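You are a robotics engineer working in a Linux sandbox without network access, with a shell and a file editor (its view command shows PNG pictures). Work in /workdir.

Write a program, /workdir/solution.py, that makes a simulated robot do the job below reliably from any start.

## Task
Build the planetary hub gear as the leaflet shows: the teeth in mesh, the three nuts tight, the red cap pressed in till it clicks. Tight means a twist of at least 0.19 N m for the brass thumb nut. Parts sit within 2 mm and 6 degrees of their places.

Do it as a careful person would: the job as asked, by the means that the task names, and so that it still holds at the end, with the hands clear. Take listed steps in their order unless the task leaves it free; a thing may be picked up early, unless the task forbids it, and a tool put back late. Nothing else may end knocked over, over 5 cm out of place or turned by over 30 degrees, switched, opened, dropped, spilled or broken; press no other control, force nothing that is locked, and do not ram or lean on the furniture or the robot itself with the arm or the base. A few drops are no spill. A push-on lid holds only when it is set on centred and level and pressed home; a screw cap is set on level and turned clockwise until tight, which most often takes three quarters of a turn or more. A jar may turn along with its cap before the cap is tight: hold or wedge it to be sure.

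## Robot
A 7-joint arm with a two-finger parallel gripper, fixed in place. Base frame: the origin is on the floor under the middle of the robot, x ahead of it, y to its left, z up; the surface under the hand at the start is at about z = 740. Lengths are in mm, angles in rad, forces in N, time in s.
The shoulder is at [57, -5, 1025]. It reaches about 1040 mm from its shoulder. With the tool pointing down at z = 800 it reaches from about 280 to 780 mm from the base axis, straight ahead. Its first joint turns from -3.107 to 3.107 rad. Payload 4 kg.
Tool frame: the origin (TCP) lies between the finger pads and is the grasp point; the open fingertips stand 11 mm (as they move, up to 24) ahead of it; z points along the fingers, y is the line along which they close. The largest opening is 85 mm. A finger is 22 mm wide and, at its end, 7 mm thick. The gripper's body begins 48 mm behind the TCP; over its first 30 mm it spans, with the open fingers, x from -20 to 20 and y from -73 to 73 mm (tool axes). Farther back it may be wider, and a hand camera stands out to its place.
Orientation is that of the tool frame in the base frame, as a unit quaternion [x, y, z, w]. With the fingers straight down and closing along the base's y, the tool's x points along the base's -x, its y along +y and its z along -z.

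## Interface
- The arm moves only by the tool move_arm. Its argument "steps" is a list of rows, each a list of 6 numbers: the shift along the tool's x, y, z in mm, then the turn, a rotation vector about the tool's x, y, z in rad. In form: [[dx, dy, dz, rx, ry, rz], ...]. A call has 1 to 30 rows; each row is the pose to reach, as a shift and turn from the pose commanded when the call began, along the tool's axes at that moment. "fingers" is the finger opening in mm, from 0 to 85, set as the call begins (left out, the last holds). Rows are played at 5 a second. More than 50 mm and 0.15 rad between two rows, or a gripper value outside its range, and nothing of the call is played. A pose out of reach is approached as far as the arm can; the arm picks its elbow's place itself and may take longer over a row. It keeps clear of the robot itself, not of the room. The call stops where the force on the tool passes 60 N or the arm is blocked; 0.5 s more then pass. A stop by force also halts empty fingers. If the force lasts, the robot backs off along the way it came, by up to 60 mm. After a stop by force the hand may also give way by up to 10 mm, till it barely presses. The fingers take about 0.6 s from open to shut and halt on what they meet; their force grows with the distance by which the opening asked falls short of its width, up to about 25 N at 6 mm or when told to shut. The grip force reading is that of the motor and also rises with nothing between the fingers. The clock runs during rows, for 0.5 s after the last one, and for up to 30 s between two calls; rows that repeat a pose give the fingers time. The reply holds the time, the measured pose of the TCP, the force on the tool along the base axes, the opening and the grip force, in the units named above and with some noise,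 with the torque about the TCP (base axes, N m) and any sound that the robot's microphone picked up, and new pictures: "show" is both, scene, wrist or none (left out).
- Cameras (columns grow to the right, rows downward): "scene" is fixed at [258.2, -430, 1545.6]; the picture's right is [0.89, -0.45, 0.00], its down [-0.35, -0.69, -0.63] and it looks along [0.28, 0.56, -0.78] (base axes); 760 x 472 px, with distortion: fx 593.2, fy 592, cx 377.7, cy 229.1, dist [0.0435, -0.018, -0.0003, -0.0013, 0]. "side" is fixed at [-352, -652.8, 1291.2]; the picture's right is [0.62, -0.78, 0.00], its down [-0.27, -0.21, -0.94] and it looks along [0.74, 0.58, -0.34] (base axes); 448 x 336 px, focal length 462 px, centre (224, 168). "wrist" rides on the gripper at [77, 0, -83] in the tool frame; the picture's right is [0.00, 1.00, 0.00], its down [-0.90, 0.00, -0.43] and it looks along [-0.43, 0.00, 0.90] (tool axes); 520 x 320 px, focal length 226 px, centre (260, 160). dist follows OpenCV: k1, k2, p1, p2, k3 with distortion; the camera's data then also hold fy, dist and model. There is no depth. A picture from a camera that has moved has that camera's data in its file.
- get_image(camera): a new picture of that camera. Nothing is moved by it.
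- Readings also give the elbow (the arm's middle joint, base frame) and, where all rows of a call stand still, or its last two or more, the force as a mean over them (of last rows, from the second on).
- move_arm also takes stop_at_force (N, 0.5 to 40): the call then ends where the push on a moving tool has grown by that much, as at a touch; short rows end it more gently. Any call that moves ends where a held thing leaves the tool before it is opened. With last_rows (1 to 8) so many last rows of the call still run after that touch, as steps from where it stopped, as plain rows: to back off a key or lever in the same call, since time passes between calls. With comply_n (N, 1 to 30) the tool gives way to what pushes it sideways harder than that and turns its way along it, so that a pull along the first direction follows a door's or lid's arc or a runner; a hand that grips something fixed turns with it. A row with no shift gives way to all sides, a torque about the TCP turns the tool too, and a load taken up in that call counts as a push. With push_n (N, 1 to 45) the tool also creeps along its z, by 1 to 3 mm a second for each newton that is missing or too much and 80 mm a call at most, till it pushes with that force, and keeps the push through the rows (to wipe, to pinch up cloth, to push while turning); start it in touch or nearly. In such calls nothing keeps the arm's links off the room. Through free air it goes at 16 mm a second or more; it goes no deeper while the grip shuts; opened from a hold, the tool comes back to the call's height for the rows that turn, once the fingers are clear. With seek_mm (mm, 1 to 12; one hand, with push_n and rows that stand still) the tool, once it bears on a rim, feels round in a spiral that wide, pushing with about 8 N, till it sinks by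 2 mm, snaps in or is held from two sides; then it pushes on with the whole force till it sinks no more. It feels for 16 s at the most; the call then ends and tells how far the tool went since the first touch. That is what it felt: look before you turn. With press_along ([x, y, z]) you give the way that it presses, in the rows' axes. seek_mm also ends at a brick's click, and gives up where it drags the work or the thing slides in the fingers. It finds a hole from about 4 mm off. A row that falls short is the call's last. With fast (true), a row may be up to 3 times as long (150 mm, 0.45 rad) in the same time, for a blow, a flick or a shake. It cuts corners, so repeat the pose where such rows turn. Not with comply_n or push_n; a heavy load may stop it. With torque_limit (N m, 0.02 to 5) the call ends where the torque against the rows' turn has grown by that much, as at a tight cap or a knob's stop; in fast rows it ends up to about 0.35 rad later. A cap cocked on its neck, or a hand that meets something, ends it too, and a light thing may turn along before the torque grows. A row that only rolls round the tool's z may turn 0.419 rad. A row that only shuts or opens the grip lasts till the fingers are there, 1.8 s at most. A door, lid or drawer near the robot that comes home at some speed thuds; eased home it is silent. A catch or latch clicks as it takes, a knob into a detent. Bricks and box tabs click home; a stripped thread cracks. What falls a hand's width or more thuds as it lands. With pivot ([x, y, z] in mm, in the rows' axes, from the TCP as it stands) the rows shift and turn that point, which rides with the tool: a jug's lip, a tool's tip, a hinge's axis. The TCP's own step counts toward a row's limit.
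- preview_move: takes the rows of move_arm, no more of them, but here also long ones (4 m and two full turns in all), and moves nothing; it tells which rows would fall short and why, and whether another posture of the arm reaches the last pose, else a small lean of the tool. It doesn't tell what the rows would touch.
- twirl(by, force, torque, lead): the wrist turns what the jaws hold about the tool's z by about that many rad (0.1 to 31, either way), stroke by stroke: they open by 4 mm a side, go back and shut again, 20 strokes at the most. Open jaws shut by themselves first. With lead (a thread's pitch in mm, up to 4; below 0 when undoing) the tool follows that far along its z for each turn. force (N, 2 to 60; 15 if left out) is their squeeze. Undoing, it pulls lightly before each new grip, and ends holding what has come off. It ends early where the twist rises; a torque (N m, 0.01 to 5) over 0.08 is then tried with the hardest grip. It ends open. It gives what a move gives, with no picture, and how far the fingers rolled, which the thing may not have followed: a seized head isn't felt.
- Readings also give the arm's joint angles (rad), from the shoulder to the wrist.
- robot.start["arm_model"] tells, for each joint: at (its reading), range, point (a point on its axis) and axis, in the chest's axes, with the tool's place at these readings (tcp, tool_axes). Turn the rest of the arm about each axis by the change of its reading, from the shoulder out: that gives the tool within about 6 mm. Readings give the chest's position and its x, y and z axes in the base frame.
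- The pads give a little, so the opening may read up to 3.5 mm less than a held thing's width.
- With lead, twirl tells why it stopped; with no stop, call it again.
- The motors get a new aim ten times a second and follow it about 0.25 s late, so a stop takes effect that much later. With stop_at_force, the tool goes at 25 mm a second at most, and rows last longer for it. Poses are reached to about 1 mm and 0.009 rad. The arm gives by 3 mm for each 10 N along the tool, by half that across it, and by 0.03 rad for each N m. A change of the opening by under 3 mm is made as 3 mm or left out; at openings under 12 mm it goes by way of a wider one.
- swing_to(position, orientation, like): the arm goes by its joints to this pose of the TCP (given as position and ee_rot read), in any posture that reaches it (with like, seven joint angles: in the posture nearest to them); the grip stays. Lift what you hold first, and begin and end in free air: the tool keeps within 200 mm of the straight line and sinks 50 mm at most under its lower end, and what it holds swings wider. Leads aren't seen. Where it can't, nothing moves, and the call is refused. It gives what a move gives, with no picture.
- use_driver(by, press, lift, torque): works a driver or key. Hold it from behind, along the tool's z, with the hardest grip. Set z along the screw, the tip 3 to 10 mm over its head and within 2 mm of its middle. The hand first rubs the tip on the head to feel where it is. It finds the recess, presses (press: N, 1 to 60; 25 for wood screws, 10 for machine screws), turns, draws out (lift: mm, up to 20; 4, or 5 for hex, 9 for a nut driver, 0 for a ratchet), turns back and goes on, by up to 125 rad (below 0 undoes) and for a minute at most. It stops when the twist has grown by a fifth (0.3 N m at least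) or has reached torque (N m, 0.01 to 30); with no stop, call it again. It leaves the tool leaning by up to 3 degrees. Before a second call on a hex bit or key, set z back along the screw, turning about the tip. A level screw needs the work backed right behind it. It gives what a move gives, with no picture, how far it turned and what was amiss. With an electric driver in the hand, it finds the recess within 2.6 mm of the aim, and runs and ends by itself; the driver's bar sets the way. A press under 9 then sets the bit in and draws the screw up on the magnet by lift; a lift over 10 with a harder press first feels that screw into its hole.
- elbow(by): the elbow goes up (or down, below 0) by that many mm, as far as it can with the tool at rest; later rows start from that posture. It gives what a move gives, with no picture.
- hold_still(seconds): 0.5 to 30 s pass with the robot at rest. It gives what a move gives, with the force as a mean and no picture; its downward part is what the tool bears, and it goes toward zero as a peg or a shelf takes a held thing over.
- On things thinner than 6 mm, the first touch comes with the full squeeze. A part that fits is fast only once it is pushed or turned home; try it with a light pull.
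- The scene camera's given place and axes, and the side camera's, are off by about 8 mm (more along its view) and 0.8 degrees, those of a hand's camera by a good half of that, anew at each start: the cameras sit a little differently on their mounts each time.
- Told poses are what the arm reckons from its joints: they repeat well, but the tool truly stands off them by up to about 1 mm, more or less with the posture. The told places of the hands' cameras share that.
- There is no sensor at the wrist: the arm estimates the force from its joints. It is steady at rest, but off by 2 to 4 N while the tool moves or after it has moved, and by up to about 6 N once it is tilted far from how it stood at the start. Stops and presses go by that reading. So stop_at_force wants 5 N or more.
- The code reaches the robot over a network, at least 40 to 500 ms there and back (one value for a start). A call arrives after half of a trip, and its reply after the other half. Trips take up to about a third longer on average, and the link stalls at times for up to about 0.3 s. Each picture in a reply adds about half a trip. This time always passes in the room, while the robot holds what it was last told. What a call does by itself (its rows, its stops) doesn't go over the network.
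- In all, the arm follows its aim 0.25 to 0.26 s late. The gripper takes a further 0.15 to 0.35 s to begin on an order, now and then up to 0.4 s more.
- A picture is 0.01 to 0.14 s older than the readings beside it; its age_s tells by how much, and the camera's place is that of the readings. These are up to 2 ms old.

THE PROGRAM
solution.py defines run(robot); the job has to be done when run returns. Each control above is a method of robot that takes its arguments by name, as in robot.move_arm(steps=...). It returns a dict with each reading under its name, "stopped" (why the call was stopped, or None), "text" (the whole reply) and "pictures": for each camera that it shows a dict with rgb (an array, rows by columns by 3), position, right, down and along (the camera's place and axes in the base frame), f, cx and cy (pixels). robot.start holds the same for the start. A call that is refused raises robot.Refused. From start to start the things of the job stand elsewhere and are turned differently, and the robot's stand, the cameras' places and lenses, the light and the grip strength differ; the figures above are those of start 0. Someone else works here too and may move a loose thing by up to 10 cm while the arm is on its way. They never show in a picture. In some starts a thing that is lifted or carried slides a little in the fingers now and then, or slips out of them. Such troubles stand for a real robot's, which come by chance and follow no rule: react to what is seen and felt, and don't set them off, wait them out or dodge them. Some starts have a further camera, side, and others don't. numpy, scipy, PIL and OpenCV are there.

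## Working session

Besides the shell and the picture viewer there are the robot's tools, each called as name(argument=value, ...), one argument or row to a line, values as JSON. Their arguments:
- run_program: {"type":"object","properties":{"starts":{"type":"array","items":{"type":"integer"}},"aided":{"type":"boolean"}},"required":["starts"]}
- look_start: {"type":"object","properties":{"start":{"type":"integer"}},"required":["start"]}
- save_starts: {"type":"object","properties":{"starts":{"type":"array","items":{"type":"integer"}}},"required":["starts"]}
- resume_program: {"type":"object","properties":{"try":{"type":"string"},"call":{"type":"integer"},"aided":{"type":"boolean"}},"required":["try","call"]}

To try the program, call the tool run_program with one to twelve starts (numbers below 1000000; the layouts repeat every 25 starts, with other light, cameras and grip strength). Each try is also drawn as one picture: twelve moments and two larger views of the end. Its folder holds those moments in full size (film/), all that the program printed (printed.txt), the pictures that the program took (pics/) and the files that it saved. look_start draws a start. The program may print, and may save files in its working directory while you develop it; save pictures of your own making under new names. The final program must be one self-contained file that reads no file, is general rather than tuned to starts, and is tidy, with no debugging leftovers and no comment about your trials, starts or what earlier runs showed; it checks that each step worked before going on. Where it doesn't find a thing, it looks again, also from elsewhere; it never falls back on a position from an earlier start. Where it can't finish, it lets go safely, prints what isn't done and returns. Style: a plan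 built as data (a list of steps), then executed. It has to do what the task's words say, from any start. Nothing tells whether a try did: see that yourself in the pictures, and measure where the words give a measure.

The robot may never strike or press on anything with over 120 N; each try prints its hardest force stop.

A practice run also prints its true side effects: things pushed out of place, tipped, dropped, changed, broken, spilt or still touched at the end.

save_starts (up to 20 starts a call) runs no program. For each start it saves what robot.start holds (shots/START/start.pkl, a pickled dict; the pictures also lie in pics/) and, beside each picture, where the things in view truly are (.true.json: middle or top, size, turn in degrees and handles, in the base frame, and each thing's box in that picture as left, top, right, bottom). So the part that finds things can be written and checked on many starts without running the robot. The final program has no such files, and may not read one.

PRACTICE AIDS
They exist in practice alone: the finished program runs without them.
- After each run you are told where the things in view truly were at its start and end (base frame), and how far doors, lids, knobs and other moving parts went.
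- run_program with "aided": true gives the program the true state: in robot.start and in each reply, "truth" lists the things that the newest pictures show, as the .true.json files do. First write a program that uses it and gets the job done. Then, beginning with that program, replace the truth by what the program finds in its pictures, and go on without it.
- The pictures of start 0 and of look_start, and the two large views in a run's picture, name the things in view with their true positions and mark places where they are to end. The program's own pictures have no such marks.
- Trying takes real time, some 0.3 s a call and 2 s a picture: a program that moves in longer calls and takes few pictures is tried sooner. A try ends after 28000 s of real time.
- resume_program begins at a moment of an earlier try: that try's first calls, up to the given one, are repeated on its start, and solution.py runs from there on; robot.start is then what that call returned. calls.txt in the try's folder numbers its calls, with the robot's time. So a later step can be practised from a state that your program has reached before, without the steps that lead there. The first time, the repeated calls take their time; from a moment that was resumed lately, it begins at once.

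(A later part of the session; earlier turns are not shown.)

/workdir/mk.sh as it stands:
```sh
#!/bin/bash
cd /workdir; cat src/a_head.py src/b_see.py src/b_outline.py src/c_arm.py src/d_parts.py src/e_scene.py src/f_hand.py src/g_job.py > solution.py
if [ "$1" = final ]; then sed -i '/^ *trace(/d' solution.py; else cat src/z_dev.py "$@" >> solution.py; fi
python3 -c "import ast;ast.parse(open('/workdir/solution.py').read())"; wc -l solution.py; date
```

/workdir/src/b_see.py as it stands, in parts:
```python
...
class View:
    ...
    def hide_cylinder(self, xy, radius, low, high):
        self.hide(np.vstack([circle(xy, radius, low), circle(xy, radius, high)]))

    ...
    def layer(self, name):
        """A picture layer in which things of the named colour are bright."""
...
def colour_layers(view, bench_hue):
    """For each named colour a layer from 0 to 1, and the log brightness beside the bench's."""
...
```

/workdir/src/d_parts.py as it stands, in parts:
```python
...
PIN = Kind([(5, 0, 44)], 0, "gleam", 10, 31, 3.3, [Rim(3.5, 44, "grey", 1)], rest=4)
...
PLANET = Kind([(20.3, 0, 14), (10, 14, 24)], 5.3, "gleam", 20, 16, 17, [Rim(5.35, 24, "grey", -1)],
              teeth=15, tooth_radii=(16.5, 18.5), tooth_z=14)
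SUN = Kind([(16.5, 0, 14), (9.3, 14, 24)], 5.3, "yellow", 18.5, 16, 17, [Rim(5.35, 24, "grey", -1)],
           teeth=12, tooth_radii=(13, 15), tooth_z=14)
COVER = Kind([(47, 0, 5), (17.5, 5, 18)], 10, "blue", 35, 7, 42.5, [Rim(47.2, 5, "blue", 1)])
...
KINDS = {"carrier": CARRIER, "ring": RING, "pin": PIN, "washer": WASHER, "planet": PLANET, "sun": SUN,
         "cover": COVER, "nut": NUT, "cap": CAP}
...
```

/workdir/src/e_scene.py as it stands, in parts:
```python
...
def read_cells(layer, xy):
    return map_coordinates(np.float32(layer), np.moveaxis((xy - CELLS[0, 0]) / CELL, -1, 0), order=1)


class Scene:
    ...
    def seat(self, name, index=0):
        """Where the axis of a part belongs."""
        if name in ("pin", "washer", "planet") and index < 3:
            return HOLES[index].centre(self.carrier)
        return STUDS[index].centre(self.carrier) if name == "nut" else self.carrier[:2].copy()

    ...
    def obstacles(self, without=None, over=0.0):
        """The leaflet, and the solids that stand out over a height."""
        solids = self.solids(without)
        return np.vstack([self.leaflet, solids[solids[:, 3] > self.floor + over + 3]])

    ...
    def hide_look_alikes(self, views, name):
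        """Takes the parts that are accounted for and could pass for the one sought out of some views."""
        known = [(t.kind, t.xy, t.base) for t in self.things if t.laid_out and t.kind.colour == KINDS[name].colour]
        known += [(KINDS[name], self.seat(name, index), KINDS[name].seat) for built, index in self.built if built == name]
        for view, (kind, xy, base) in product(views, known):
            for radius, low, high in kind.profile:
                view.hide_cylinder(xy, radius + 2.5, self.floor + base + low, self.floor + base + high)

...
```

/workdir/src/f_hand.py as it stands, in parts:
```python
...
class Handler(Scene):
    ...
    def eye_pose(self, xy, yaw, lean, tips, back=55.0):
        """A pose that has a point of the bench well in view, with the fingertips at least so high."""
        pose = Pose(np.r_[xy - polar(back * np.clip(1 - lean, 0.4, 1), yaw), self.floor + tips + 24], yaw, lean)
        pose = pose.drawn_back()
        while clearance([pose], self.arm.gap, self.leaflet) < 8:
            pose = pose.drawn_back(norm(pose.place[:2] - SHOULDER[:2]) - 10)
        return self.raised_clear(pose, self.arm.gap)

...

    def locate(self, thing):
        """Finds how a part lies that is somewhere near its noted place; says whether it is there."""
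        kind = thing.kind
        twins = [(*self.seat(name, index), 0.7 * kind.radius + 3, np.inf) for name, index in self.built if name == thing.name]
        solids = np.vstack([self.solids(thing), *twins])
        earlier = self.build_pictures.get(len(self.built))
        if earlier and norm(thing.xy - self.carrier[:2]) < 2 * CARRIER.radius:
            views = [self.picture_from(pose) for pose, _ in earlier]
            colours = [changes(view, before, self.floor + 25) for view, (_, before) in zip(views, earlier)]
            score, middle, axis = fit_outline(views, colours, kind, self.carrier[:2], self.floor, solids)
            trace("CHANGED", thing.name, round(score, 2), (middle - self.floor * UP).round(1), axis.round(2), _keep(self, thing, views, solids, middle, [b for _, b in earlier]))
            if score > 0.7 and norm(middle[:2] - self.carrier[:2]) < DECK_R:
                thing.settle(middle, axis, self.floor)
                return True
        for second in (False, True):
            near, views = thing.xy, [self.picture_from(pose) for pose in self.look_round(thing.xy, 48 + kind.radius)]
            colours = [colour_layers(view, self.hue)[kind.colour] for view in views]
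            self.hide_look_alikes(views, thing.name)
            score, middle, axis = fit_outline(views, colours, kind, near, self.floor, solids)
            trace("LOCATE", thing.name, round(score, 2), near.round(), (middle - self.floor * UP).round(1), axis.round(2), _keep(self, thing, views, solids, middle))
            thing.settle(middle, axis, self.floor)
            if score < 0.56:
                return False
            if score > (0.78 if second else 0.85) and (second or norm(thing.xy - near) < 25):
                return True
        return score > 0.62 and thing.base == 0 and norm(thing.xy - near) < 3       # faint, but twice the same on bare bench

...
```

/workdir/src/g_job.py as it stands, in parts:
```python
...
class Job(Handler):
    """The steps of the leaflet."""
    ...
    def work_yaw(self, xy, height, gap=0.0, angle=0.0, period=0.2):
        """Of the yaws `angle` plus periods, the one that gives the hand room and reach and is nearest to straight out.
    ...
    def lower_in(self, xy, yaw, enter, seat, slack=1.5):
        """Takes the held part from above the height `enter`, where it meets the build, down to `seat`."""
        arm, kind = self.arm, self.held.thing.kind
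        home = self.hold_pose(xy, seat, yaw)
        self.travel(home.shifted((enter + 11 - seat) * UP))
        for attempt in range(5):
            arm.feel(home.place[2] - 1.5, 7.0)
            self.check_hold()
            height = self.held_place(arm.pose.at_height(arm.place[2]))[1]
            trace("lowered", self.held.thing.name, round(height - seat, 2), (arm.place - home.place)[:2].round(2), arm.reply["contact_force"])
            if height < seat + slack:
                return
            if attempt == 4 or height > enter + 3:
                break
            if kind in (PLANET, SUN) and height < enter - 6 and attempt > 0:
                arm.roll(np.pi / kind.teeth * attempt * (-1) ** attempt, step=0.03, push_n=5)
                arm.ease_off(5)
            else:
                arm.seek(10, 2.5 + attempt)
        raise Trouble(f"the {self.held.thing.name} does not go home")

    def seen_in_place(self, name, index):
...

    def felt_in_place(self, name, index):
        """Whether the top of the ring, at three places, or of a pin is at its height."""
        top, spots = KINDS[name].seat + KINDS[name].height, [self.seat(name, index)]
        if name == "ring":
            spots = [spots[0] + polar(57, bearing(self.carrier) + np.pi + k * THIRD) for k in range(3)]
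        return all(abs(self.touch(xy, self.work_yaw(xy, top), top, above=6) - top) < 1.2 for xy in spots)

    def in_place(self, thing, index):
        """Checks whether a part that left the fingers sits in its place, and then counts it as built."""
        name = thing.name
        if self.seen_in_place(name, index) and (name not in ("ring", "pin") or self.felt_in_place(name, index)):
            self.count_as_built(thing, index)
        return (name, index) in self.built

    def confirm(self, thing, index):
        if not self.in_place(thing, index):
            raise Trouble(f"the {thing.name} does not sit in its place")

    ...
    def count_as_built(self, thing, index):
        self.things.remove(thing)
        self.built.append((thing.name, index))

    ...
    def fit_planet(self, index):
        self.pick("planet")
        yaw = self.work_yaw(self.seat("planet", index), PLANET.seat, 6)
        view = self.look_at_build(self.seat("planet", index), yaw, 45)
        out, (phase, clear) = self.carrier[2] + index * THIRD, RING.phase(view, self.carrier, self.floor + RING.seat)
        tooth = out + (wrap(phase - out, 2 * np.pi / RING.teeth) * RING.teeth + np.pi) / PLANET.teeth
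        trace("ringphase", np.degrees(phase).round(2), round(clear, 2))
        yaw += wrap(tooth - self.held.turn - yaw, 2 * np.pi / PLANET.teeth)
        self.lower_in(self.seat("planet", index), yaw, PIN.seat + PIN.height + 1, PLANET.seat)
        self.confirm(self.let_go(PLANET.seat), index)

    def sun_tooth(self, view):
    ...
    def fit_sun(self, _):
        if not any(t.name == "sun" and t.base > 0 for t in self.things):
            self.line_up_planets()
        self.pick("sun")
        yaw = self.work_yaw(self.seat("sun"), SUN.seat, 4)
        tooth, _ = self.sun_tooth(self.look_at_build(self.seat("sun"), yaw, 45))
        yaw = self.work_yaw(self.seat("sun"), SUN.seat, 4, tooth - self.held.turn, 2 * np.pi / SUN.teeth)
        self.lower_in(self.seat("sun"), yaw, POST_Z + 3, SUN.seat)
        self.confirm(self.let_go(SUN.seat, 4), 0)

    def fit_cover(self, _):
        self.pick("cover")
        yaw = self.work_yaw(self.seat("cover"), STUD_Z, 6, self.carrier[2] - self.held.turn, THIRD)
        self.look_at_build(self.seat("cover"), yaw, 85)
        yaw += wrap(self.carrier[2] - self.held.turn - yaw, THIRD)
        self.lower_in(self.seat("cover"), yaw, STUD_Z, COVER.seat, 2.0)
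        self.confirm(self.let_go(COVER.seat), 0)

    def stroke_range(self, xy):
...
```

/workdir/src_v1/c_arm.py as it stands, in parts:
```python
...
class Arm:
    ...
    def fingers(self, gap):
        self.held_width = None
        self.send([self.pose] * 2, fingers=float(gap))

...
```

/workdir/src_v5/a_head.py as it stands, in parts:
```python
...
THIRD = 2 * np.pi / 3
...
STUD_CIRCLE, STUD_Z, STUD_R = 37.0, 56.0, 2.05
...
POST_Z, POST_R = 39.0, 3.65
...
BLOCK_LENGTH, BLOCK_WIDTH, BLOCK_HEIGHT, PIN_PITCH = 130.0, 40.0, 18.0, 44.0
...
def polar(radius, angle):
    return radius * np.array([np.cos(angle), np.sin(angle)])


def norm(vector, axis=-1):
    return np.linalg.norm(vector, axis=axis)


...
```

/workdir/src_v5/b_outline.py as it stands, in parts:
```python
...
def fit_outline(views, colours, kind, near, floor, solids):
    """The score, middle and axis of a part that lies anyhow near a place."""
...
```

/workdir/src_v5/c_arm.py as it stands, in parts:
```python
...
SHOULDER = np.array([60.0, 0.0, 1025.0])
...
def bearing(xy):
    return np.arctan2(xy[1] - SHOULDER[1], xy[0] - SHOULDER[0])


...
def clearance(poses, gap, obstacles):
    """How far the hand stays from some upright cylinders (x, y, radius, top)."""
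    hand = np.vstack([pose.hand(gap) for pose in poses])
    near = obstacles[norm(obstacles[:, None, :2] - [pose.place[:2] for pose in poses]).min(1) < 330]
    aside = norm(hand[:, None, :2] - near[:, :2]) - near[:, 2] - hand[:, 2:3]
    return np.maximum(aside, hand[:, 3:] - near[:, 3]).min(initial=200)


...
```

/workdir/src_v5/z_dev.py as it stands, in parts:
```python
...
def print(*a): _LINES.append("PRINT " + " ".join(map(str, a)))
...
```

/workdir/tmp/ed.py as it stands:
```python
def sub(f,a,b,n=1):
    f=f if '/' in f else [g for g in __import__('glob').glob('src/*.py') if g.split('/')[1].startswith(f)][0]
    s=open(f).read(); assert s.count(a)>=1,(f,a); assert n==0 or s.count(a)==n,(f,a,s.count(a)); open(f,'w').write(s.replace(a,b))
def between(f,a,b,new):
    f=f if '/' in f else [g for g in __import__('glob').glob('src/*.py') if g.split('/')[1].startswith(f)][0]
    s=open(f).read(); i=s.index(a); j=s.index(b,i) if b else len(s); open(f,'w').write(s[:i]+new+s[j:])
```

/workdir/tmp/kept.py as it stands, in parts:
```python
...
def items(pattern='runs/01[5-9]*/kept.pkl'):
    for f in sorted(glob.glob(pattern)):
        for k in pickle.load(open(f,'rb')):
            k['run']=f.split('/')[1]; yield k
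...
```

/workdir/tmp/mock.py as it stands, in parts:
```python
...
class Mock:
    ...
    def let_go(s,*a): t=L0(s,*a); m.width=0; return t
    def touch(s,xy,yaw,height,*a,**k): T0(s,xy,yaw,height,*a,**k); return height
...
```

```bash
cd /workdir && cp -r src src_v6 && cat > tmp/e7.py <<'EOF'
from ed import *
sub('f_','''            colours = [colour_layers(view, self.hue)[kind.colour] for view in views]
            self.hide_look_alikes(views, thing.name)
            score, middle, axis = fit_outline(views, colours, kind, near, self.floor, solids)
''','''            score, middle, axis = self.outline_in(views, thing, solids)
''')
sub('f_','''            if score < 0.56:
''','''            if score < 0.56 or not read_cells(self.usable, thing.xy[None]):
''')
sub('f_','''    def locate(self, thing):
''','''    def outline_in(self, views, thing, solids):
        """The best fit of a part in some views. Steel that does not gleam shows only against the bare bench."""
        kind, layers = thing.kind, [colour_layers(view, self.hue) for view in views]
        self.hide_look_alikes(views, thing.name)
        fit = fit_outline(views, [layer[kind.colour] for layer in layers], kind, thing.xy, self.floor, solids)
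        if kind.colour != "gleam" or fit[0] > 0.85:
            return fit
        for view, (*xy, radius, top) in product(views, self.obstacles(thing)):
            view.hide_cylinder(xy, radius + (9 if top == self.floor + BLOCK_HEIGHT else 3), self.floor, top)
        dull = fit_outline(views, [layer["steel"] for layer in layers], kind, thing.xy, self.floor, solids)
        return max(fit, dull, key=lambda found: found[0])

    def locate(self, thing):
''')
sub('f_','''        while clearance([pose], self.arm.gap, self.leaflet) < 8:
''','''        while clearance([pose], self.arm.gap, self.leaflet) < 8 and norm(pose.place[:2] - SHOULDER[:2]) > 350:
''')
sub('g_','''        """Takes the held part from above the height `enter`, where it meets the build, down to `seat`."""
''','''        """Takes the held part from above the height `enter`, where it meets the build, down to `seat`.

        Returns the height that it got to. The slack grows with each attempt, as it may have slid down in the fingers.
        """
''')
sub('g_','''            if height < seat + slack:
                return
''','''            if height < seat + slack + attempt:
                return height
''')
between('g_','    def felt_in_place','    def confirm','''    def felt_in_place(self, name, index):
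        """Whether a part's top is at its height: the ring's at three places, a planet's on both sides of its pin."""
        top, spots, gap = KINDS[name].seat + KINDS[name].height, [self.seat(name, index)], 14.0 * (name == "planet")
        if name == "ring":
            spots = [spots[0] + polar(57, bearing(self.carrier) + np.pi + k * THIRD) for k in range(3)]
        return all(abs(self.touch(xy, self.work_yaw(xy, top, gap), top, gap, 6.0) - top) < 1.3 for xy in spots)

    def in_place(self, thing, index):
        """Checks whether a part that left the fingers sits in its place, and then counts it as built."""
        name = thing.name
        may_stand_high = name in ("ring", "pin") or (name != "washer" and thing.base > thing.kind.seat + 1.5)
        if self.seen_in_place(name, index) and (not may_stand_high or self.felt_in_place(name, index)):
            self.count_as_built(thing, index)
        return (name, index) in self.built

''')
sub('g_','''        self.lower_in(self.seat("planet", index), yaw, PIN.seat + PIN.height + 1, PLANET.seat)
        self.confirm(self.let_go(PLANET.seat), index)
''','''        height = self.lower_in(self.seat("planet", index), yaw, PIN.seat + PIN.height + 1, PLANET.seat)
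        self.confirm(self.let_go(height), index)
''')
sub('g_','''        self.lower_in(self.seat("sun"), yaw, POST_Z + 3, SUN.seat)
        self.confirm(self.let_go(SUN.seat, 4), 0)
''','''        height = self.lower_in(self.seat("sun"), yaw, POST_Z + 3, SUN.seat)
        self.confirm(self.let_go(height, 4), 0)
''')
sub('g_','''        self.lower_in(self.seat("cover"), yaw, STUD_Z, COVER.seat, 2.0)
        self.confirm(self.let_go(COVER.seat), 0)
''','''        height = self.lower_in(self.seat("cover"), yaw, STUD_Z, COVER.seat, 2.0)
        self.confirm(self.let_go(height), 0)
''')
EOF
export PYTHONPATH=$PYTHONPATH:tmp; cat tmp/ed.py; python3 tmp/e7.py && ./mk.sh && python3 tmp/mock.py 0 13 | tail -3; grep -n "felt_in_place" src/g_job.py; grep -h -E "lowered (cover|sun|nut|ring|pin)" runs/01[5-9]*/trace.txt runs/02*/trace.txt | python3 -c "
import sys,numpy as np,collections
D=collections.defaultdict(list)
for l in sys.stdin: w=l.split(); D[w[2]].append(float(w[3]))
for k,a in D.items():
    h,e=np.histogram(a,[-9,-2,-1,0,1,1.5,2,2.5,3,4,5,6,8,10,14,18,25,40]); print(k,len(a),[(float(x),int(y)) for x,y in zip(e,h) if y])"
```

```text
def sub(f,a,b,n=1):
    f=f if '/' in f else [g for g in __import__('glob').glob('src/*.py') if g.split('/')[1].startswith(f)][0]
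    s=open(f).read(); assert s.count(a)>=1,(f,a); assert n==0 or s.count(a)==n,(f,a,s.count(a)); open(f,'w').write(s.replace(a,b))
def between(f,a,b,new):
    f=f if '/' in f else [g for g in __import__('glob').glob('src/*.py') if g.split('/')[1].startswith(f)][0]
    s=open(f).read(); i=s.index(a); j=s.index(b,i) if b else len(s); open(f,'w').write(s[:i]+new+s[j:])
1974 solution.py
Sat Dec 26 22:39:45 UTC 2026
[772] TROUBLE the nut does not take on its thread
[805] TROUBLE the nut does not take on its thread
[838] TROUBLE the nut does not take on its thread
208:    def felt_in_place(self, name, index):
219:        if self.seen_in_place(name, index) and (not may_stand_high or self.felt_in_place(name, index)):
ring 60 [(1.0, 5), (1.5, 34), (2.0, 17), (2.5, 2), (3.0, 1), (5.0, 1)]
pin 185 [(-9.0, 6), (-2.0, 7), (-1.0, 132), (0.0, 5), (2.0, 2), (3.0, 2), (5.0, 1), (6.0, 2), (8.0, 6), (10.0, 22)]
sun 35 [(-1.0, 29), (0.0, 6)]
cover 48 [(-2.0, 1), (-1.0, 36), (2.0, 1), (10.0, 9), (14.0, 1)]
nut 85 [(-1.0, 1), (0.0, 76), (1.0, 5), (1.5, 1), (2.0, 2)]
```

```bash
cd /workdir && cat > tmp/dev_touch.py <<'EOF'

_lower_in = Job.lower_in
def _lower_high(self, *a, **k):
    return _lower_in(self, *a, **k) + 2.5
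Job.lower_in = _lower_high
EOF
./mk.sh tmp/dev_touch.py && python3 tmp/mock.py 0 | tail -1
```

```text
1979 solution.py
[819] TROUBLE the nut does not take on its thread
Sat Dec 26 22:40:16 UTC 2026
```

run_program(
  starts=[100,101,103,104,105,108,109,112,114,115,117,119],
  aided=true,
)

```text
start 100: the program ran to its end; ended at 1030 s after 529 calls; force stops 0; side effects: none; picture: runs/024_start100/film.png
truly, at the start (base frame, mm): planet carrier middle [511.0, 132.0, 768.0], turned -166.0 degrees; black ring gear middle [698.0, 246.0, 749.0], turned 121.0 degrees; planet pin middle [528.0, 345.0, 766.0], turned -94.0 degrees; planet gear middle [641.0, -91.0, 752.0], turned 18.0 degrees; planet pin middle [526.0, 301.0, 766.0], turned -94.0 degrees; planet gear middle [396.0, -101.0, 752.0], turned 76.0 degrees; planet pin middle [523.0, 258.0, 766.0], turned -94.0 degrees; planet gear middle [749.0, 79.0, 752.0], turned -56.0 degrees; bronze thrust washer middle [552.0, -5.0, 756.0], turned -97.0 degrees; bronze thrust washer middle [547.0, -51.0, 756.0], turned -97.0 degrees; bronze thrust washer middle [541.0, -96.0, 756.0], turned -97.0 degrees; bronze thrust washer middle [535.0, -142.0, 756.0], turned -97.0 degrees; sun gear middle [460.0, -47.0, 752.0], turned -65.0 degrees; blue carrier cover middle [538.0, 534.0, 749.0], turned 93.0 degrees; brass thumb nut middle [366.0, 42.0, 751.0], turned -156.0 degrees; brass thumb nut middle [611.0, -243.0, 751.0], turned -176.0 degrees
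truly, at the end (base frame, mm): planet carrier middle [507.0, 135.0, 768.0], turned -166.0 degrees; black ring gear middle [506.0, 135.0, 761.0], turned 110.0 degrees; planet pin middle [515.0, 102.0, 765.0], turned -111.0 degrees; planet gear middle [531.0, 159.0, 769.0], turned 48.0 degrees; planet pin middle [474.0, 144.0, 765.0], turned -98.0 degrees; planet gear middle [474.0, 144.0, 769.0], turned 119.0 degrees; planet pin middle [531.0, 159.0, 765.0], turned -96.0 degrees; planet gear middle [515.0, 102.0, 769.0], turned 167.0 degrees; bronze thrust washer middle [515.0, 102.0, 756.0], turned -73.0 degrees; bronze thrust washer middle [506.0, 135.0, 756.0], turned -74.0 degrees; bronze thrust washer middle [474.0, 144.0, 756.0], turned -40.0 degrees; sun gear middle [507.0, 135.0, 769.0], turned -49.0 degrees; blue carrier cover middle [506.0, 136.0, 791.0], turned 74.0 degrees; brass thumb nut middle [480.0, 109.0, 799.0], turned 180.0 degrees; brass thumb nut middle [542.0, 125.0, 805.0], turned 79.0 degrees; brass thumb nut middle [497.0, 171.0, 799.0], turned 6.0 degrees
['[448] STEP tighten nut 3 t 936.1 cpu 12.4'] 16 troubles PRINT Not done: tighten nut 3; press the cap in

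start 101: the program ran to its end; ended at 1318 s after 574 calls; force stops 0; side effects: none; picture: runs/024_start101/film.png
truly, at the start (base frame, mm): planet carrier middle [658.0, 232.0, 768.0], turned 34.0 degrees; black ring gear middle [721.0, 420.0, 749.0], turned -90.0 degrees; planet pin middle [545.0, 467.0, 766.0], turned -76.0 degrees; planet gear middle [656.0, -33.0, 752.0], turned 15.0 degrees; planet pin middle [556.0, 424.0, 766.0], turned -76.0 degrees; planet gear middle [592.0, 45.0, 752.0], turned -96.0 degrees; planet pin middle [567.0, 382.0, 766.0], turned -76.0 degrees; planet gear middle [758.0, -23.0, 752.0], turned 170.0 degrees; bronze thrust washer middle [525.0, 86.0, 756.0], turned -90.0 degrees; bronze thrust washer middle [525.0, 40.0, 756.0], turned -90.0 degrees; bronze thrust washer middle [525.0, -6.0, 756.0], turned -90.0 degrees; bronze thrust washer middle [525.0, -52.0, 756.0], turned -90.0 degrees; sun gear middle [688.0, 58.0, 752.0], turned 153.0 degrees; blue carrier cover middle [544.0, 623.0, 749.0], turned -58.0 degrees; brass thumb nut middle [488.0, 218.0, 751.0], turned 48.0 degrees; brass thumb nut middle [421.0, 136.0, 751.0], turned -109.0 degrees
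truly, at the end (base frame, mm): planet carrier middle [658.0, 231.0, 768.0], turned 34.0 degrees; black ring gear middle [657.0, 231.0, 761.0], turned -148.0 degrees; planet gear middle [639.0, 260.0, 769.0], turned 48.0 degrees; planet pin middle [639.0, 260.0, 765.0], turned -97.0 degrees; planet gear middle [643.0, 201.0, 769.0], turned -72.0 degrees; planet pin middle [643.0, 201.0, 765.0], turned -90.0 degrees; planet gear middle [691.0, 234.0, 769.0], turned -144.0 degrees; bronze thrust washer middle [658.0, 231.0, 756.0], turned -68.0 degrees; bronze thrust washer middle [692.0, 234.0, 756.0], turned -69.0 degrees; bronze thrust washer middle [643.0, 201.0, 756.0], turned -102.0 degrees; bronze thrust washer middle [639.0, 260.0, 756.0], turned -68.0 degrees; sun gear middle [658.0, 232.0, 769.0], turned -172.0 degrees; blue carrier cover middle [658.0, 232.0, 791.0], turned -86.0 degrees; brass thumb nut middle [674.0, 265.0, 799.0], turned 16.0 degrees; brass thumb nut middle [679.0, 201.0, 799.0], turned -157.0 degrees; brass thumb nut middle [621.0, 229.0, 799.0], turned 117.0 degrees
['[552] STEP press the cap in t 1278.0 cpu 19.6'] 1 troubles PRINT The hub gear is built.

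start 103: the program ran to its end; ended at 1350 s after 618 calls; force stops 0; side effects: none; picture: runs/024_start103/film.png
truly, at the start (base frame, mm): planet carrier middle [663.0, 237.0, 768.0], turned 99.0 degrees; black ring gear middle [654.0, 412.0, 749.0], turned -78.0 degrees; planet pin middle [487.0, 359.0, 766.0], turned -76.0 degrees; planet gear middle [774.0, 81.0, 752.0], turned -102.0 degrees; planet pin middle [498.0, 316.0, 766.0], turned -76.0 degrees; planet gear middle [681.0, 68.0, 752.0], turned -48.0 degrees; planet pin middle [509.0, 273.0, 766.0], turned -76.0 degrees; planet gear middle [705.0, -201.0, 752.0], turned -101.0 degrees; bronze thrust washer middle [492.0, 120.0, 756.0], turned -100.0 degrees; bronze thrust washer middle [485.0, 75.0, 756.0], turned -100.0 degrees; bronze thrust washer middle [477.0, 30.0, 756.0], turned -100.0 degrees; bronze thrust washer middle [470.0, -16.0, 756.0], turned -100.0 degrees; sun gear middle [687.0, -112.0, 752.0], turned 1.0 degrees; blue carrier cover middle [459.0, 621.0, 749.0], turned -132.0 degrees; brass thumb nut middle [635.0, -20.0, 751.0], turned 128.0 degrees; brass thumb nut middle [501.0, 209.0, 751.0], turned -125.0 degrees
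truly, at the end (base frame, mm): planet carrier middle [662.0, 237.0, 768.0], turned 99.0 degrees; black ring gear middle [663.0, 237.0, 761.0], turned 13.0 degrees; planet gear middle [629.0, 232.0, 769.0], turned -75.0 degrees; planet pin middle [629.0, 232.0, 765.0], turned -90.0 degrees; planet gear middle [675.0, 268.0, 769.0], turned -28.0 degrees; planet pin middle [683.0, 211.0, 765.0], turned -74.0 degrees; planet gear middle [683.0, 211.0, 769.0], turned -51.0 degrees; bronze thrust washer middle [683.0, 211.0, 756.0], turned -74.0 degrees; bronze thrust washer middle [662.0, 237.0, 756.0], turned -54.0 degrees; sun gear middle [662.0, 237.0, 769.0], turned 39.0 degrees; blue carrier cover middle [662.0, 238.0, 791.0], turned -142.0 degrees; brass thumb nut middle [699.0, 243.0, 799.0], turned 119.0 degrees; brass thumb nut middle [639.0, 266.0, 799.0], turned -155.0 degrees; brass thumb nut middle [648.0, 203.0, 799.0], turned -112.0 degrees; red hub cap middle [662.0, 238.0, 803.0], turned -10.0 degrees; washer board middle [481.0, 52.0, 747.0], turned -100.0 degrees
['[591] STEP press the cap in t 1291.3 cpu 20.7'] 1 troubles PRINT The hub gear is built.

start 104: the program ran to its end; ended at 1446 s after 551 calls; force stops 0; side effects: none; picture: runs/024_start104/film.png
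truly, at the start (base frame, mm): planet carrier middle [602.0, 274.0, 768.0], turned -88.0 degrees; black ring gear middle [645.0, 515.0, 749.0], turned 91.0 degrees; planet pin middle [489.0, 507.0, 766.0], turned -61.0 degrees; planet gear middle [334.0, 81.0, 752.0], turned -107.0 degrees; planet pin middle [511.0, 468.0, 766.0], turned -61.0 degrees; planet gear middle [631.0, 401.0, 752.0], turned -179.0 degrees; planet pin middle [532.0, 430.0, 766.0], turned -61.0 degrees; planet gear middle [755.0, 0.0, 752.0], turned 126.0 degrees; bronze thrust washer middle [520.0, 156.0, 756.0], turned -84.0 degrees; bronze thrust washer middle [525.0, 110.0, 756.0], turned -84.0 degrees; bronze thrust washer middle [529.0, 65.0, 756.0], turned -84.0 degrees; bronze thrust washer middle [533.0, 19.0, 756.0], turned -84.0 degrees; sun gear middle [607.0, 13.0, 752.0], turned 59.0 degrees; blue carrier cover middle [703.0, 678.0, 749.0], turned -160.0 degrees; brass thumb nut middle [715.0, -71.0, 751.0], turned -41.0 degrees; brass thumb nut middle [452.0, 23.0, 751.0], turned -10.0 degrees
truly, at the end (base frame, mm): planet carrier middle [601.0, 274.0, 768.0], turned -87.0 degrees; black ring gear middle [601.0, 275.0, 761.0], turned 21.0 degrees; planet gear middle [582.0, 302.0, 769.0], turned 17.0 degrees; planet gear middle [585.0, 244.0, 769.0], turned 160.0 degrees; planet pin middle [585.0, 244.0, 765.0], turned -80.0 degrees; planet gear middle [634.0, 276.0, 769.0], turned -78.0 degrees; sun gear middle [601.0, 274.0, 769.0], turned 105.0 degrees; blue carrier cover middle [600.0, 274.0, 791.0], turned 153.0 degrees; brass thumb nut middle [617.0, 307.0, 799.0], turned -37.0 degrees; brass thumb nut middle [621.0, 243.0, 799.0], turned -25.0 degrees; brass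 thumb nut middle [564.0, 272.0, 799.0], turned -90.0 degrees; red hub cap middle [600.0, 274.0, 803.0], turned 162.0 degrees; washer board middle [527.0, 88.0, 747.0], turned -84.0 degrees; pin block middle [511.0, 468.0, 749.0], turned -61.0 degrees; hub gear leaflet middle [921.0, 203.0, 873.0], turned -92.0 degrees
['[527] STEP press the cap in t 1395.4 cpu 13.5'] 0 troubles PRINT The hub gear is built.

start 105: the program ran to its end; ended at 1257 s after 520 calls; force stops 0; side effects: none; picture: runs/024_start105/film.png
truly, at the start (base frame, mm): planet carrier middle [609.0, 121.0, 768.0], turned 83.0 degrees; black ring gear middle [647.0, 284.0, 749.0], turned -90.0 degrees; planet pin middle [425.0, 270.0, 766.0], turned -56.0 degrees; planet gear middle [643.0, -66.0, 752.0], turned -157.0 degrees; planet pin middle [450.0, 233.0, 766.0], turned -56.0 degrees; planet gear middle [463.0, 68.0, 752.0], turned 84.0 degrees; planet pin middle [474.0, 197.0, 766.0], turned -56.0 degrees; planet gear middle [391.0, -215.0, 752.0], turned -2.0 degrees; bronze thrust washer middle [469.0, -10.0, 756.0], turned -95.0 degrees; bronze thrust washer middle [465.0, -56.0, 756.0], turned -95.0 degrees; bronze thrust washer middle [461.0, -102.0, 756.0], turned -95.0 degrees; bronze thrust washer middle [457.0, -148.0, 756.0], turned -95.0 degrees; sun gear middle [821.0, -143.0, 752.0], turned 110.0 degrees; blue carrier cover middle [755.0, 435.0, 749.0], turned -42.0 degrees; brass thumb nut middle [619.0, -125.0, 751.0], turned -159.0 degrees; brass thumb nut middle [736.0, -170.0, 751.0], turned -74.0 degrees
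truly, at the end (base frame, mm): planet carrier middle [608.0, 122.0, 768.0], turned 82.0 degrees; black ring gear middle [609.0, 121.0, 761.0], turned -94.0 degrees; planet pin middle [629.0, 148.0, 765.0], turned -83.0 degrees; planet gear middle [621.0, 90.0, 769.0], turned -152.0 degrees; planet pin middle [575.0, 126.0, 765.0], turned -64.0 degrees; planet gear middle [629.0, 148.0, 769.0], turned 87.0 degrees; planet pin middle [621.0, 90.0, 765.0], turned -68.0 degrees; planet gear middle [575.0, 126.0, 769.0], turned 40.0 degrees; bronze thrust washer middle [575.0, 126.0, 756.0], turned -73.0 degrees; bronze thrust washer middle [628.0, 148.0, 756.0], turned -108.0 degrees; bronze thrust washer middle [621.0, 90.0, 756.0], turned -85.0 degrees; bronze thrust washer middle [608.0, 122.0, 756.0], turned -73.0 degrees; sun gear middle [608.0, 122.0, 769.0], turned 128.0 degrees; blue carrier cover middle [609.0, 122.0, 791.0], turned -38.0 degrees; brass thumb nut middle [594.0, 156.0, 799.0], turned -156.0 degrees; brass thumb nut middle [645.0, 117.0, 799.0], turned -75.0 degrees
['[498] STEP press the cap in t 1217.1 cpu 13.2'] 0 troubles PRINT The hub gear is built.

start 108: the program ran to its end; ended at 1247 s after 528 calls; force stops 0; side effects: none; picture: runs/024_start108/film.png
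truly, at the start (base frame, mm): planet carrier middle [582.0, 243.0, 768.0], turned -92.0 degrees; black ring gear middle [677.0, 430.0, 749.0], turned 1.0 degrees; planet pin middle [406.0, 408.0, 766.0], turned -57.0 degrees; planet gear middle [649.0, -69.0, 752.0], turned 155.0 degrees; planet pin middle [430.0, 371.0, 766.0], turned -57.0 degrees; planet gear middle [652.0, 41.0, 752.0], turned -148.0 degrees; planet pin middle [453.0, 334.0, 766.0], turned -57.0 degrees; planet gear middle [777.0, 25.0, 752.0], turned -171.0 degrees; bronze thrust washer middle [572.0, 121.0, 756.0], turned -103.0 degrees; bronze thrust washer middle [562.0, 76.0, 756.0], turned -103.0 degrees; bronze thrust washer middle [552.0, 31.0, 756.0], turned -103.0 degrees; bronze thrust washer middle [541.0, -14.0, 756.0], turned -103.0 degrees; sun gear middle [650.0, -182.0, 752.0], turned -10.0 degrees; blue carrier cover middle [404.0, 519.0, 749.0], turned -73.0 degrees; brass thumb nut middle [745.0, 205.0, 751.0], turned -161.0 degrees; brass thumb nut middle [441.0, 232.0, 751.0], turned -36.0 degrees
truly, at the end (base frame, mm): planet carrier middle [582.0, 243.0, 768.0], turned -93.0 degrees; black ring gear middle [582.0, 243.0, 761.0], turned -55.0 degrees; planet pin middle [566.0, 273.0, 765.0], turned -84.0 degrees; planet gear middle [566.0, 273.0, 769.0], turned 174.0 degrees; planet pin middle [564.0, 215.0, 765.0], turned -80.0 degrees; planet gear middle [564.0, 215.0, 769.0], turned -139.0 degrees; planet pin middle [616.0, 242.0, 765.0], turned -74.0 degrees; planet gear middle [615.0, 242.0, 769.0], turned -114.0 degrees; bronze thrust washer middle [581.0, 243.0, 756.0], turned -56.0 degrees; bronze thrust washer middle [615.0, 242.0, 756.0], turned -23.0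 degrees; bronze thrust washer middle [564.0, 215.0, 756.0], turned -102.0 degrees; bronze thrust washer middle [566.0, 273.0, 756.0], turned -57.0 degrees; sun gear middle [582.0, 243.0, 769.0], turned 18.0 degrees; blue carrier cover middle [582.0, 243.0, 791.0], turned -93.0 degrees; brass thumb nut middle [599.0, 210.0, 799.0], turned 129.0 degrees; brass thumb nut middle [545.0, 245.0, 799.0], turned -74.0 degrees
['[506] STEP press the cap in t 1205.9 cpu 14.1'] 0 troubles PRINT The hub gear is built.

start 109: the program ran to its end; ended at 1348 s after 582 calls; force stops 0; side effects: none; picture: runs/024_start109/film.png
truly, at the start (base frame, mm): planet carrier middle [575.0, 103.0, 768.0], turned -87.0 degrees; black ring gear middle [717.0, 341.0, 749.0], turned 159.0 degrees; planet pin middle [587.0, 320.0, 766.0], turned -102.0 degrees; planet gear middle [387.0, 90.0, 752.0], turned 168.0 degrees; planet pin middle [577.0, 277.0, 766.0], turned -102.0 degrees; planet gear middle [347.0, -107.0, 752.0], turned 111.0 degrees; planet pin middle [568.0, 234.0, 766.0], turned -102.0 degrees; planet gear middle [335.0, -17.0, 752.0], turned -180.0 degrees; bronze thrust washer middle [547.0, -50.0, 756.0], turned -86.0 degrees; bronze thrust washer middle [550.0, -95.0, 756.0], turned -86.0 degrees; bronze thrust washer middle [554.0, -141.0, 756.0], turned -86.0 degrees; bronze thrust washer middle [557.0, -187.0, 756.0], turned -86.0 degrees; sun gear middle [653.0, -239.0, 752.0], turned 100.0 degrees; blue carrier cover middle [665.0, 550.0, 749.0], turned 49.0 degrees; brass thumb nut middle [721.0, 82.0, 751.0], turned -130.0 degrees; brass thumb nut middle [768.0, -94.0, 751.0], turned 19.0 degrees
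truly, at the end (base frame, mm): planet carrier middle [575.0, 103.0, 768.0], turned -86.0 degrees; black ring gear middle [575.0, 103.0, 761.0], turned 33.0 degrees; planet pin middle [560.0, 73.0, 765.0], turned -121.0 degrees; planet gear middle [609.0, 105.0, 769.0], turned 168.0 degrees; planet pin middle [557.0, 131.0, 765.0], turned -120.0 degrees; planet gear middle [556.0, 131.0, 769.0], turned 146.0 degrees; planet pin middle [609.0, 105.0, 765.0], turned -116.0 degrees; planet gear middle [561.0, 72.0, 769.0], turned -48.0 degrees; sun gear middle [575.0, 103.0, 769.0], turned 127.0 degrees; blue carrier cover middle [576.0, 103.0, 791.0], turned 34.0 degrees; brass thumb nut middle [592.0, 136.0, 799.0], turned -179.0 degrees; brass thumb nut middle [596.0, 72.0, 799.0], turned 127.0 degrees; brass thumb nut middle [538.0, 100.0, 799.0], turned 176.0 degrees; red hub cap middle [576.0, 103.0, 804.0], turned -35.0 degrees; pin block middle [577.0, 277.0, 749.0], turned -102.0 degrees; washer board middle [552.0, -118.0, 747.0], turned -86.0 degrees
['[560] STEP press the cap in t 1309.3 cpu 18.0'] 1 troubles PRINT The hub gear is built.

start 112: the program ran to its end; ended at 1263 s after 558 calls; force stops 0; side effects: none; picture: runs/024_start112/film.png
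truly, at the start (base frame, mm): planet carrier middle [465.0, 318.0, 768.0], turned 21.0 degrees; black ring gear middle [721.0, 413.0, 749.0], turned -5.0 degrees; planet pin middle [564.0, 545.0, 766.0], turned -78.0 degrees; planet gear middle [656.0, 27.0, 752.0], turned -91.0 degrees; planet pin middle [573.0, 502.0, 766.0], turned -78.0 degrees; planet gear middle [691.0, -35.0, 752.0], turned -19.0 degrees; planet pin middle [582.0, 459.0, 766.0], turned -78.0 degrees; planet gear middle [627.0, 134.0, 752.0], turned 31.0 degrees; bronze thrust washer middle [507.0, 169.0, 756.0], turned -91.0 degrees; bronze thrust washer middle [506.0, 123.0, 756.0], turned -91.0 degrees; bronze thrust washer middle [506.0, 77.0, 756.0], turned -91.0 degrees; bronze thrust washer middle [505.0, 31.0, 756.0], turned -91.0 degrees; sun gear middle [711.0, 170.0, 752.0], turned -133.0 degrees; blue carrier cover middle [544.0, 709.0, 749.0], turned 49.0 degrees; brass thumb nut middle [835.0, 10.0, 751.0], turned 118.0 degrees; brass thumb nut middle [672.0, 252.0, 751.0], turned 107.0 degrees
truly, at the end (base frame, mm): planet carrier middle [464.0, 318.0, 768.0], turned 21.0 degrees; black ring gear middle [465.0, 319.0, 761.0], turned 41.0 degrees; planet pin middle [452.0, 350.0, 765.0], turned -80.0 degrees; planet gear middle [498.0, 313.0, 769.0], turned -47.0 degrees; planet pin middle [443.0, 292.0, 765.0], turned -88.0 degrees; planet gear middle [443.0, 292.0, 769.0], turned 24.0 degrees; planet pin middle [498.0, 313.0, 765.0], turned -84.0 degrees; planet gear middle [452.0, 350.0, 769.0], turned 72.0 degrees; bronze thrust washer middle [465.0, 317.0, 756.0], turned -56.0 degrees; bronze thrust washer middle [498.0, 312.0, 756.0], turned -33.0 degrees; bronze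 thrust washer middle [453.0, 349.0, 756.0], turned -57.0 degrees; bronze thrust washer middle [443.0, 292.0, 756.0], turned -56.0 degrees; sun gear middle [464.0, 318.0, 769.0], turned -111.0 degrees; blue carrier cover middle [465.0, 318.0, 791.0], turned 21.0 degrees; brass thumb nut middle [488.0, 346.0, 799.0], turned 130.0 degrees; brass thumb nut middle [477.0, 283.0, 799.0], turned 91.0 degrees
['[536] STEP press the cap in t 1225.2 cpu 15.3'] 0 troubles PRINT The hub gear is built.

start 114: the program ran to its end; ended at 1377 s after 542 calls; force stops 0; side effects: none; picture: runs/024_start114/film.png
truly, at the start (base frame, mm): planet carrier middle [474.0, 315.0, 768.0], turned -77.0 degrees; black ring gear middle [698.0, 385.0, 749.0], turned 110.0 degrees; planet pin middle [464.0, 565.0, 766.0], turned -66.0 degrees; planet gear middle [453.0, 159.0, 752.0], turned -28.0 degrees; planet pin middle [482.0, 524.0, 766.0], turned -66.0 degrees; planet gear middle [670.0, 117.0, 752.0], turned 139.0 degrees; planet pin middle [499.0, 484.0, 766.0], turned -66.0 degrees; planet gear middle [599.0, 108.0, 752.0], turned -107.0 degrees; bronze thrust washer middle [525.0, 186.0, 756.0], turned -90.0 degrees; bronze thrust washer middle [525.0, 140.0, 756.0], turned -90.0 degrees; bronze thrust washer middle [525.0, 94.0, 756.0], turned -90.0 degrees; bronze thrust washer middle [525.0, 48.0, 756.0], turned -90.0 degrees; sun gear middle [788.0, -64.0, 752.0], turned -13.0 degrees; blue carrier cover middle [652.0, 575.0, 749.0], turned 153.0 degrees; brass thumb nut middle [713.0, -18.0, 751.0], turned -24.0 degrees; brass thumb nut middle [558.0, -43.0, 751.0], turned 146.0 degrees
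truly, at the end (base frame, mm): planet carrier middle [472.0, 315.0, 768.0], turned -79.0 degrees; black ring gear middle [472.0, 316.0, 761.0], turned 142.0 degrees; planet pin middle [505.0, 322.0, 765.0], turned -90.0 degrees; planet gear middle [450.0, 341.0, 769.0], turned 5.0 degrees; planet pin middle [450.0, 341.0, 765.0], turned -73.0 degrees; planet gear middle [462.0, 284.0, 769.0], turned 172.0 degrees; planet pin middle [462.0, 283.0, 765.0], turned -80.0 degrees; planet gear middle [505.0, 322.0, 769.0], turned -91.0 degrees; sun gear middle [472.0, 316.0, 769.0], turned 21.0 degrees; blue carrier cover middle [473.0, 315.0, 791.0], turned 161.0 degrees; brass thumb nut middle [436.0, 308.0, 799.0], turned -22.0 degrees; brass thumb nut middle [484.0, 351.0, 799.0], turned 159.0 degrees; brass thumb nut middle [497.0, 288.0, 799.0], turned -164.0 degrees; red hub cap middle [473.0, 315.0, 803.0], turned 166.0 degrees; washer board middle [525.0, 117.0, 747.0], turned -90.0 degrees; pin block middle [481.0, 524.0, 749.0], turned -66.0 degrees
['[515] STEP press the cap in t 1311.7 cpu 14.4'] 0 troubles PRINT The hub gear is built.

start 115: the program ran to its end; ended at 1307 s after 566 calls; force stops 0; side effects: none; picture: runs/024_start115/film.png
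truly, at the start (base frame, mm): planet carrier middle [470.0, 220.0, 768.0], turned 170.0 degrees; black ring gear middle [688.0, 441.0, 749.0], turned 79.0 degrees; planet pin middle [540.0, 441.0, 766.0], turned -106.0 degrees; planet gear middle [612.0, 272.0, 752.0], turned -167.0 degrees; planet pin middle [528.0, 398.0, 766.0], turned -106.0 degrees; planet gear middle [612.0, -166.0, 752.0], turned 141.0 degrees; planet pin middle [516.0, 356.0, 766.0], turned -106.0 degrees; planet gear middle [334.0, -10.0, 752.0], turned -73.0 degrees; bronze thrust washer middle [551.0, 99.0, 756.0], turned -87.0 degrees; bronze thrust washer middle [554.0, 53.0, 756.0], turned -87.0 degrees; bronze thrust washer middle [556.0, 7.0, 756.0], turned -87.0 degrees; bronze thrust washer middle [558.0, -39.0, 756.0], turned -87.0 degrees; sun gear middle [699.0, 66.0, 752.0], turned 105.0 degrees; blue carrier cover middle [417.0, 500.0, 749.0], turned -76.0 degrees; brass thumb nut middle [774.0, 218.0, 751.0], turned 160.0 degrees; brass thumb nut middle [705.0, 175.0, 751.0], turned 136.0 degrees
truly, at the end (base frame, mm): planet carrier middle [469.0, 221.0, 768.0], turned 170.0 degrees; black ring gear middle [469.0, 221.0, 761.0], turned 68.0 degrees; planet pin middle [463.0, 187.0, 765.0], turned -126.0 degrees; planet gear middle [463.0, 187.0, 769.0], turned -171.0 degrees; planet pin middle [443.0, 243.0, 765.0], turned -112.0 degrees; planet gear middle [501.0, 232.0, 769.0], turned -169.0 degrees; planet pin middle [501.0, 232.0, 765.0], turned -121.0 degrees; planet gear middle [443.0, 243.0, 769.0], turned 94.0 degrees; bronze thrust washer middle [469.0, 220.0, 756.0], turned -42.0 degrees; bronze thrust washer middle [501.0, 232.0, 756.0], turned -54.0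 degrees; bronze thrust washer middle [444.0, 242.0, 756.0], turned -68.0 degrees; bronze thrust washer middle [464.0, 187.0, 756.0], turned -76.0 degrees; sun gear middle [469.0, 220.0, 769.0], turned 138.0 degrees; blue carrier cover middle [470.0, 221.0, 791.0], turned -70.0 degrees; brass thumb nut middle [498.0, 197.0, 799.0], turned 124.0 degrees; brass thumb nut middle [476.0, 257.0, 799.0], turned 126.0 degrees
['[535] STEP press the cap in t 1240.2 cpu 14.4'] 2 troubles PRINT The hub gear is built.

start 117: the program ran to its end; ended at 1264 s after 586 calls; force stops 0; side effects: none; picture: runs/024_start117/film.png
truly, at the start (base frame, mm): planet carrier middle [605.0, 170.0, 768.0], turned -84.0 degrees; black ring gear middle [718.0, 380.0, 749.0], turned -95.0 degrees; planet pin middle [578.0, 386.0, 766.0], turned -115.0 degrees; planet gear middle [725.0, 268.0, 752.0], turned -90.0 degrees; planet pin middle [559.0, 346.0, 766.0], turned -115.0 degrees; planet gear middle [428.0, 132.0, 752.0], turned -85.0 degrees; planet pin middle [541.0, 306.0, 766.0], turned -115.0 degrees; planet gear middle [604.0, -151.0, 752.0], turned 169.0 degrees; bronze thrust washer middle [480.0, -11.0, 756.0], turned -71.0 degrees; bronze thrust washer middle [495.0, -54.0, 756.0], turned -71.0 degrees; bronze thrust washer middle [510.0, -98.0, 756.0], turned -71.0 degrees; bronze thrust washer middle [524.0, -142.0, 756.0], turned -71.0 degrees; sun gear middle [736.0, 95.0, 752.0], turned -145.0 degrees; blue carrier cover middle [661.0, 550.0, 749.0], turned 16.0 degrees; brass thumb nut middle [699.0, -53.0, 751.0], turned 49.0 degrees; brass thumb nut middle [746.0, -198.0, 751.0], turned -171.0 degrees
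truly, at the end (base frame, mm): planet carrier middle [605.0, 169.0, 768.0], turned -85.0 degrees; black ring gear middle [605.0, 169.0, 761.0], turned -173.0 degrees; planet pin middle [591.0, 139.0, 765.0], turned -81.0 degrees; planet gear middle [591.0, 139.0, 769.0], turned -123.0 degrees; planet pin middle [585.0, 197.0, 765.0], turned -127.0 degrees; planet gear middle [585.0, 197.0, 769.0], turned -74.0 degrees; planet pin middle [639.0, 173.0, 765.0], turned -117.0 degrees; planet gear middle [639.0, 173.0, 769.0], turned -171.0 degrees; bronze thrust washer middle [585.0, 197.0, 756.0], turned -72.0 degrees; bronze thrust washer middle [638.0, 173.0, 756.0], turned -61.0 degrees; bronze thrust washer middle [605.0, 169.0, 756.0], turned -61.0 degrees; bronze thrust washer middle [591.0, 139.0, 756.0], turned -95.0 degrees; sun gear middle [605.0, 170.0, 769.0], turned -164.0 degrees; blue carrier cover middle [605.0, 169.0, 791.0], turned 35.0 degrees; brass thumb nut middle [568.0, 166.0, 799.0], turned 36.0 degrees; brass thumb nut middle [626.0, 139.0, 799.0], turned -172.0 degrees
['[564] STEP press the cap in t 1228.4 cpu 18.0'] 2 troubles PRINT The hub gear is built.

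start 119: the program ran to its end; ended at 1245 s after 532 calls; force stops 0; side effects: none; picture: runs/024_start119/film.png
truly, at the start (base frame, mm): planet carrier middle [697.0, 155.0, 768.0], turned 77.0 degrees; black ring gear middle [715.0, 358.0, 749.0], turned -29.0 degrees; planet pin middle [550.0, 277.0, 766.0], turned -100.0 degrees; planet gear middle [431.0, -107.0, 752.0], turned 98.0 degrees; planet pin middle [542.0, 234.0, 766.0], turned -100.0 degrees; planet gear middle [534.0, 70.0, 752.0], turned 79.0 degrees; planet pin middle [535.0, 191.0, 766.0], turned -100.0 degrees; planet gear middle [409.0, 19.0, 752.0], turned -126.0 degrees; bronze thrust washer middle [507.0, -47.0, 756.0], turned -88.0 degrees; bronze thrust washer middle [508.0, -93.0, 756.0], turned -88.0 degrees; bronze thrust washer middle [509.0, -139.0, 756.0], turned -88.0 degrees; bronze thrust washer middle [511.0, -185.0, 756.0], turned -88.0 degrees; sun gear middle [681.0, 30.0, 752.0], turned 179.0 degrees; blue carrier cover middle [523.0, 440.0, 749.0], turned 173.0 degrees; brass thumb nut middle [763.0, -234.0, 751.0], turned -90.0 degrees; brass thumb nut middle [590.0, -154.0, 751.0], turned -137.0 degrees
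truly, at the end (base frame, mm): planet carrier middle [697.0, 155.0, 768.0], turned 76.0 degrees; black ring gear middle [697.0, 155.0, 761.0], turned 28.0 degrees; planet gear middle [720.0, 179.0, 769.0], turned 127.0 degrees; planet pin middle [664.0, 163.0, 765.0], turned -114.0 degrees; planet gear middle [664.0, 163.0, 769.0], turned 81.0 degrees; planet pin middle [720.0, 179.0, 765.0], turned -75.0 degrees; planet gear middle [707.0, 122.0, 769.0], turned -111.0 degrees; bronze thrust washer middle [720.0, 179.0, 756.0], turned -127.0 degrees; bronze thrust washer middle [664.0, 163.0, 756.0], turned -31.0 degrees; bronze thrust washer middle [696.0, 155.0, 756.0], turned -77.0 degrees; bronze thrust washer middle [706.0, 122.0, 756.0], turned -75.0 degrees; sun gear middle [697.0, 155.0, 769.0], turned -176.0 degrees; blue carrier cover middle [697.0, 155.0, 791.0], turned -162.0 degrees; brass thumb nut middle [733.0, 146.0, 799.0], turned 37.0 degrees; brass thumb nut middle [671.0, 128.0, 799.0], turned -145.0 degrees; brass thumb nut middle [686.0, 190.0, 799.0], turned -78.0 degrees
['[510] STEP press the cap in t 1206.8 cpu 16.1'] 1 troubles PRINT The hub gear is built.
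```

```bash
cd /workdir; awk '/STEP start nut 3/{f=1} f' runs/024_start100/trace.txt | grep -v "^PRINT\|stock\|strays" | head -40 | cut -c1-220; for r in runs/024*; do echo "$r: $(grep TROUBLE $r/trace.txt | cut -d' ' -f1,3- | cut -c1-90 | head -3 | tr '\n' '|')"; done
```

```text
[432] STEP start nut 3 on its stud t 907.7 cpu 12.1
[434] measure nut [ 611.05 -243.18    0.  ] [-0.4 -0.2] 1.0 1.0
[437] grip nut [-0.63  0.89 27.8 ] 24.9 43.0 [0.9, -0.7, 0.9] 0.0 0.0 0.0
[441] carrier [-1.025  0.54  -0.014] 0.65
[443] lowered nut 0.59 [ 0.35 -0.18] [-0.7, -1.6, 3.8]
[446] pull True 0.0 [0.2, -1.6, -0.7]
[448] STEP tighten nut 3 t 936.1 cpu 12.4
[450] carrier [0.414 0.161 0.006] 0.33
[450] carrier [0.336 0.239 0.009] 0.37
[450] TROUBLE the carrier is not where it was
[455] refound [509.86 136.57   0.64] 0.16
[455] TROUBLE the carrier was not found again
[460] refound [508.78 137.64   0.63] 0.2
[460] TROUBLE the carrier was not found again
[465] refound [510.12 136.58   0.64] 0.17
[465] TROUBLE the carrier was not found again
[470] refound [510.15 136.44   0.64] 0.19
[470] TROUBLE the carrier was not found again
[475] refound [509.85 136.26   0.65] 0.16
[475] TROUBLE the carrier was not found again
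[480] refound [509.71 136.09   0.66] 0.18
[480] TROUBLE the carrier was not found again
[485] refound [510.25 136.44   0.64] 0.22
[485] TROUBLE the carrier was not found again
[490] refound [510.03 136.5    0.65] 0.2
[490] TROUBLE the carrier was not found again
[495] refound [510.05 136.36   0.65] 0.19
[495] TROUBLE the carrier was not found again
[500] refound [510.05 136.16   0.65] 0.19
[500] TROUBLE the carrier was not found again
[505] refound [510.31 136.16   0.65] 0.2
[505] TROUBLE the carrier was not found again
[510] refound [510.17 136.16   0.65] 0.21
[510] TROUBLE the carrier was not found again
[515] refound [510.17 136.08   0.65] 0.21
[515] TROUBLE the carrier was not found again
[520] refound [509.9  136.38   0.65] 0.19
[520] TROUBLE the carrier was not found again
[525] refound [510.1  136.23   0.65] 0.19
[525] TROUBLE the carrier was not found again
runs/024_start100: [450] the carrier is not where it was|[455] the carrier was not found again|[460] the carrier was not found again|
runs/024_start101: [332] the fingers missed the nut|
runs/024_start103: [55] the ring does not sit in its place|
runs/024_start104: 
runs/024_start105: 
runs/024_start108: 
runs/024_start109: [85] the ring does not sit in its place|
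runs/024_start112: 
runs/024_start114: 
runs/024_start115: [319] the cover does not go home|[533] a move ended early (stopped in row 5: the held thing left the tool; the commanded po|
runs/024_start117: [69] the ring does not sit in its place|[100] the fingers missed the ring|
runs/024_start119: [272] the sun slipped in the fingers|
```

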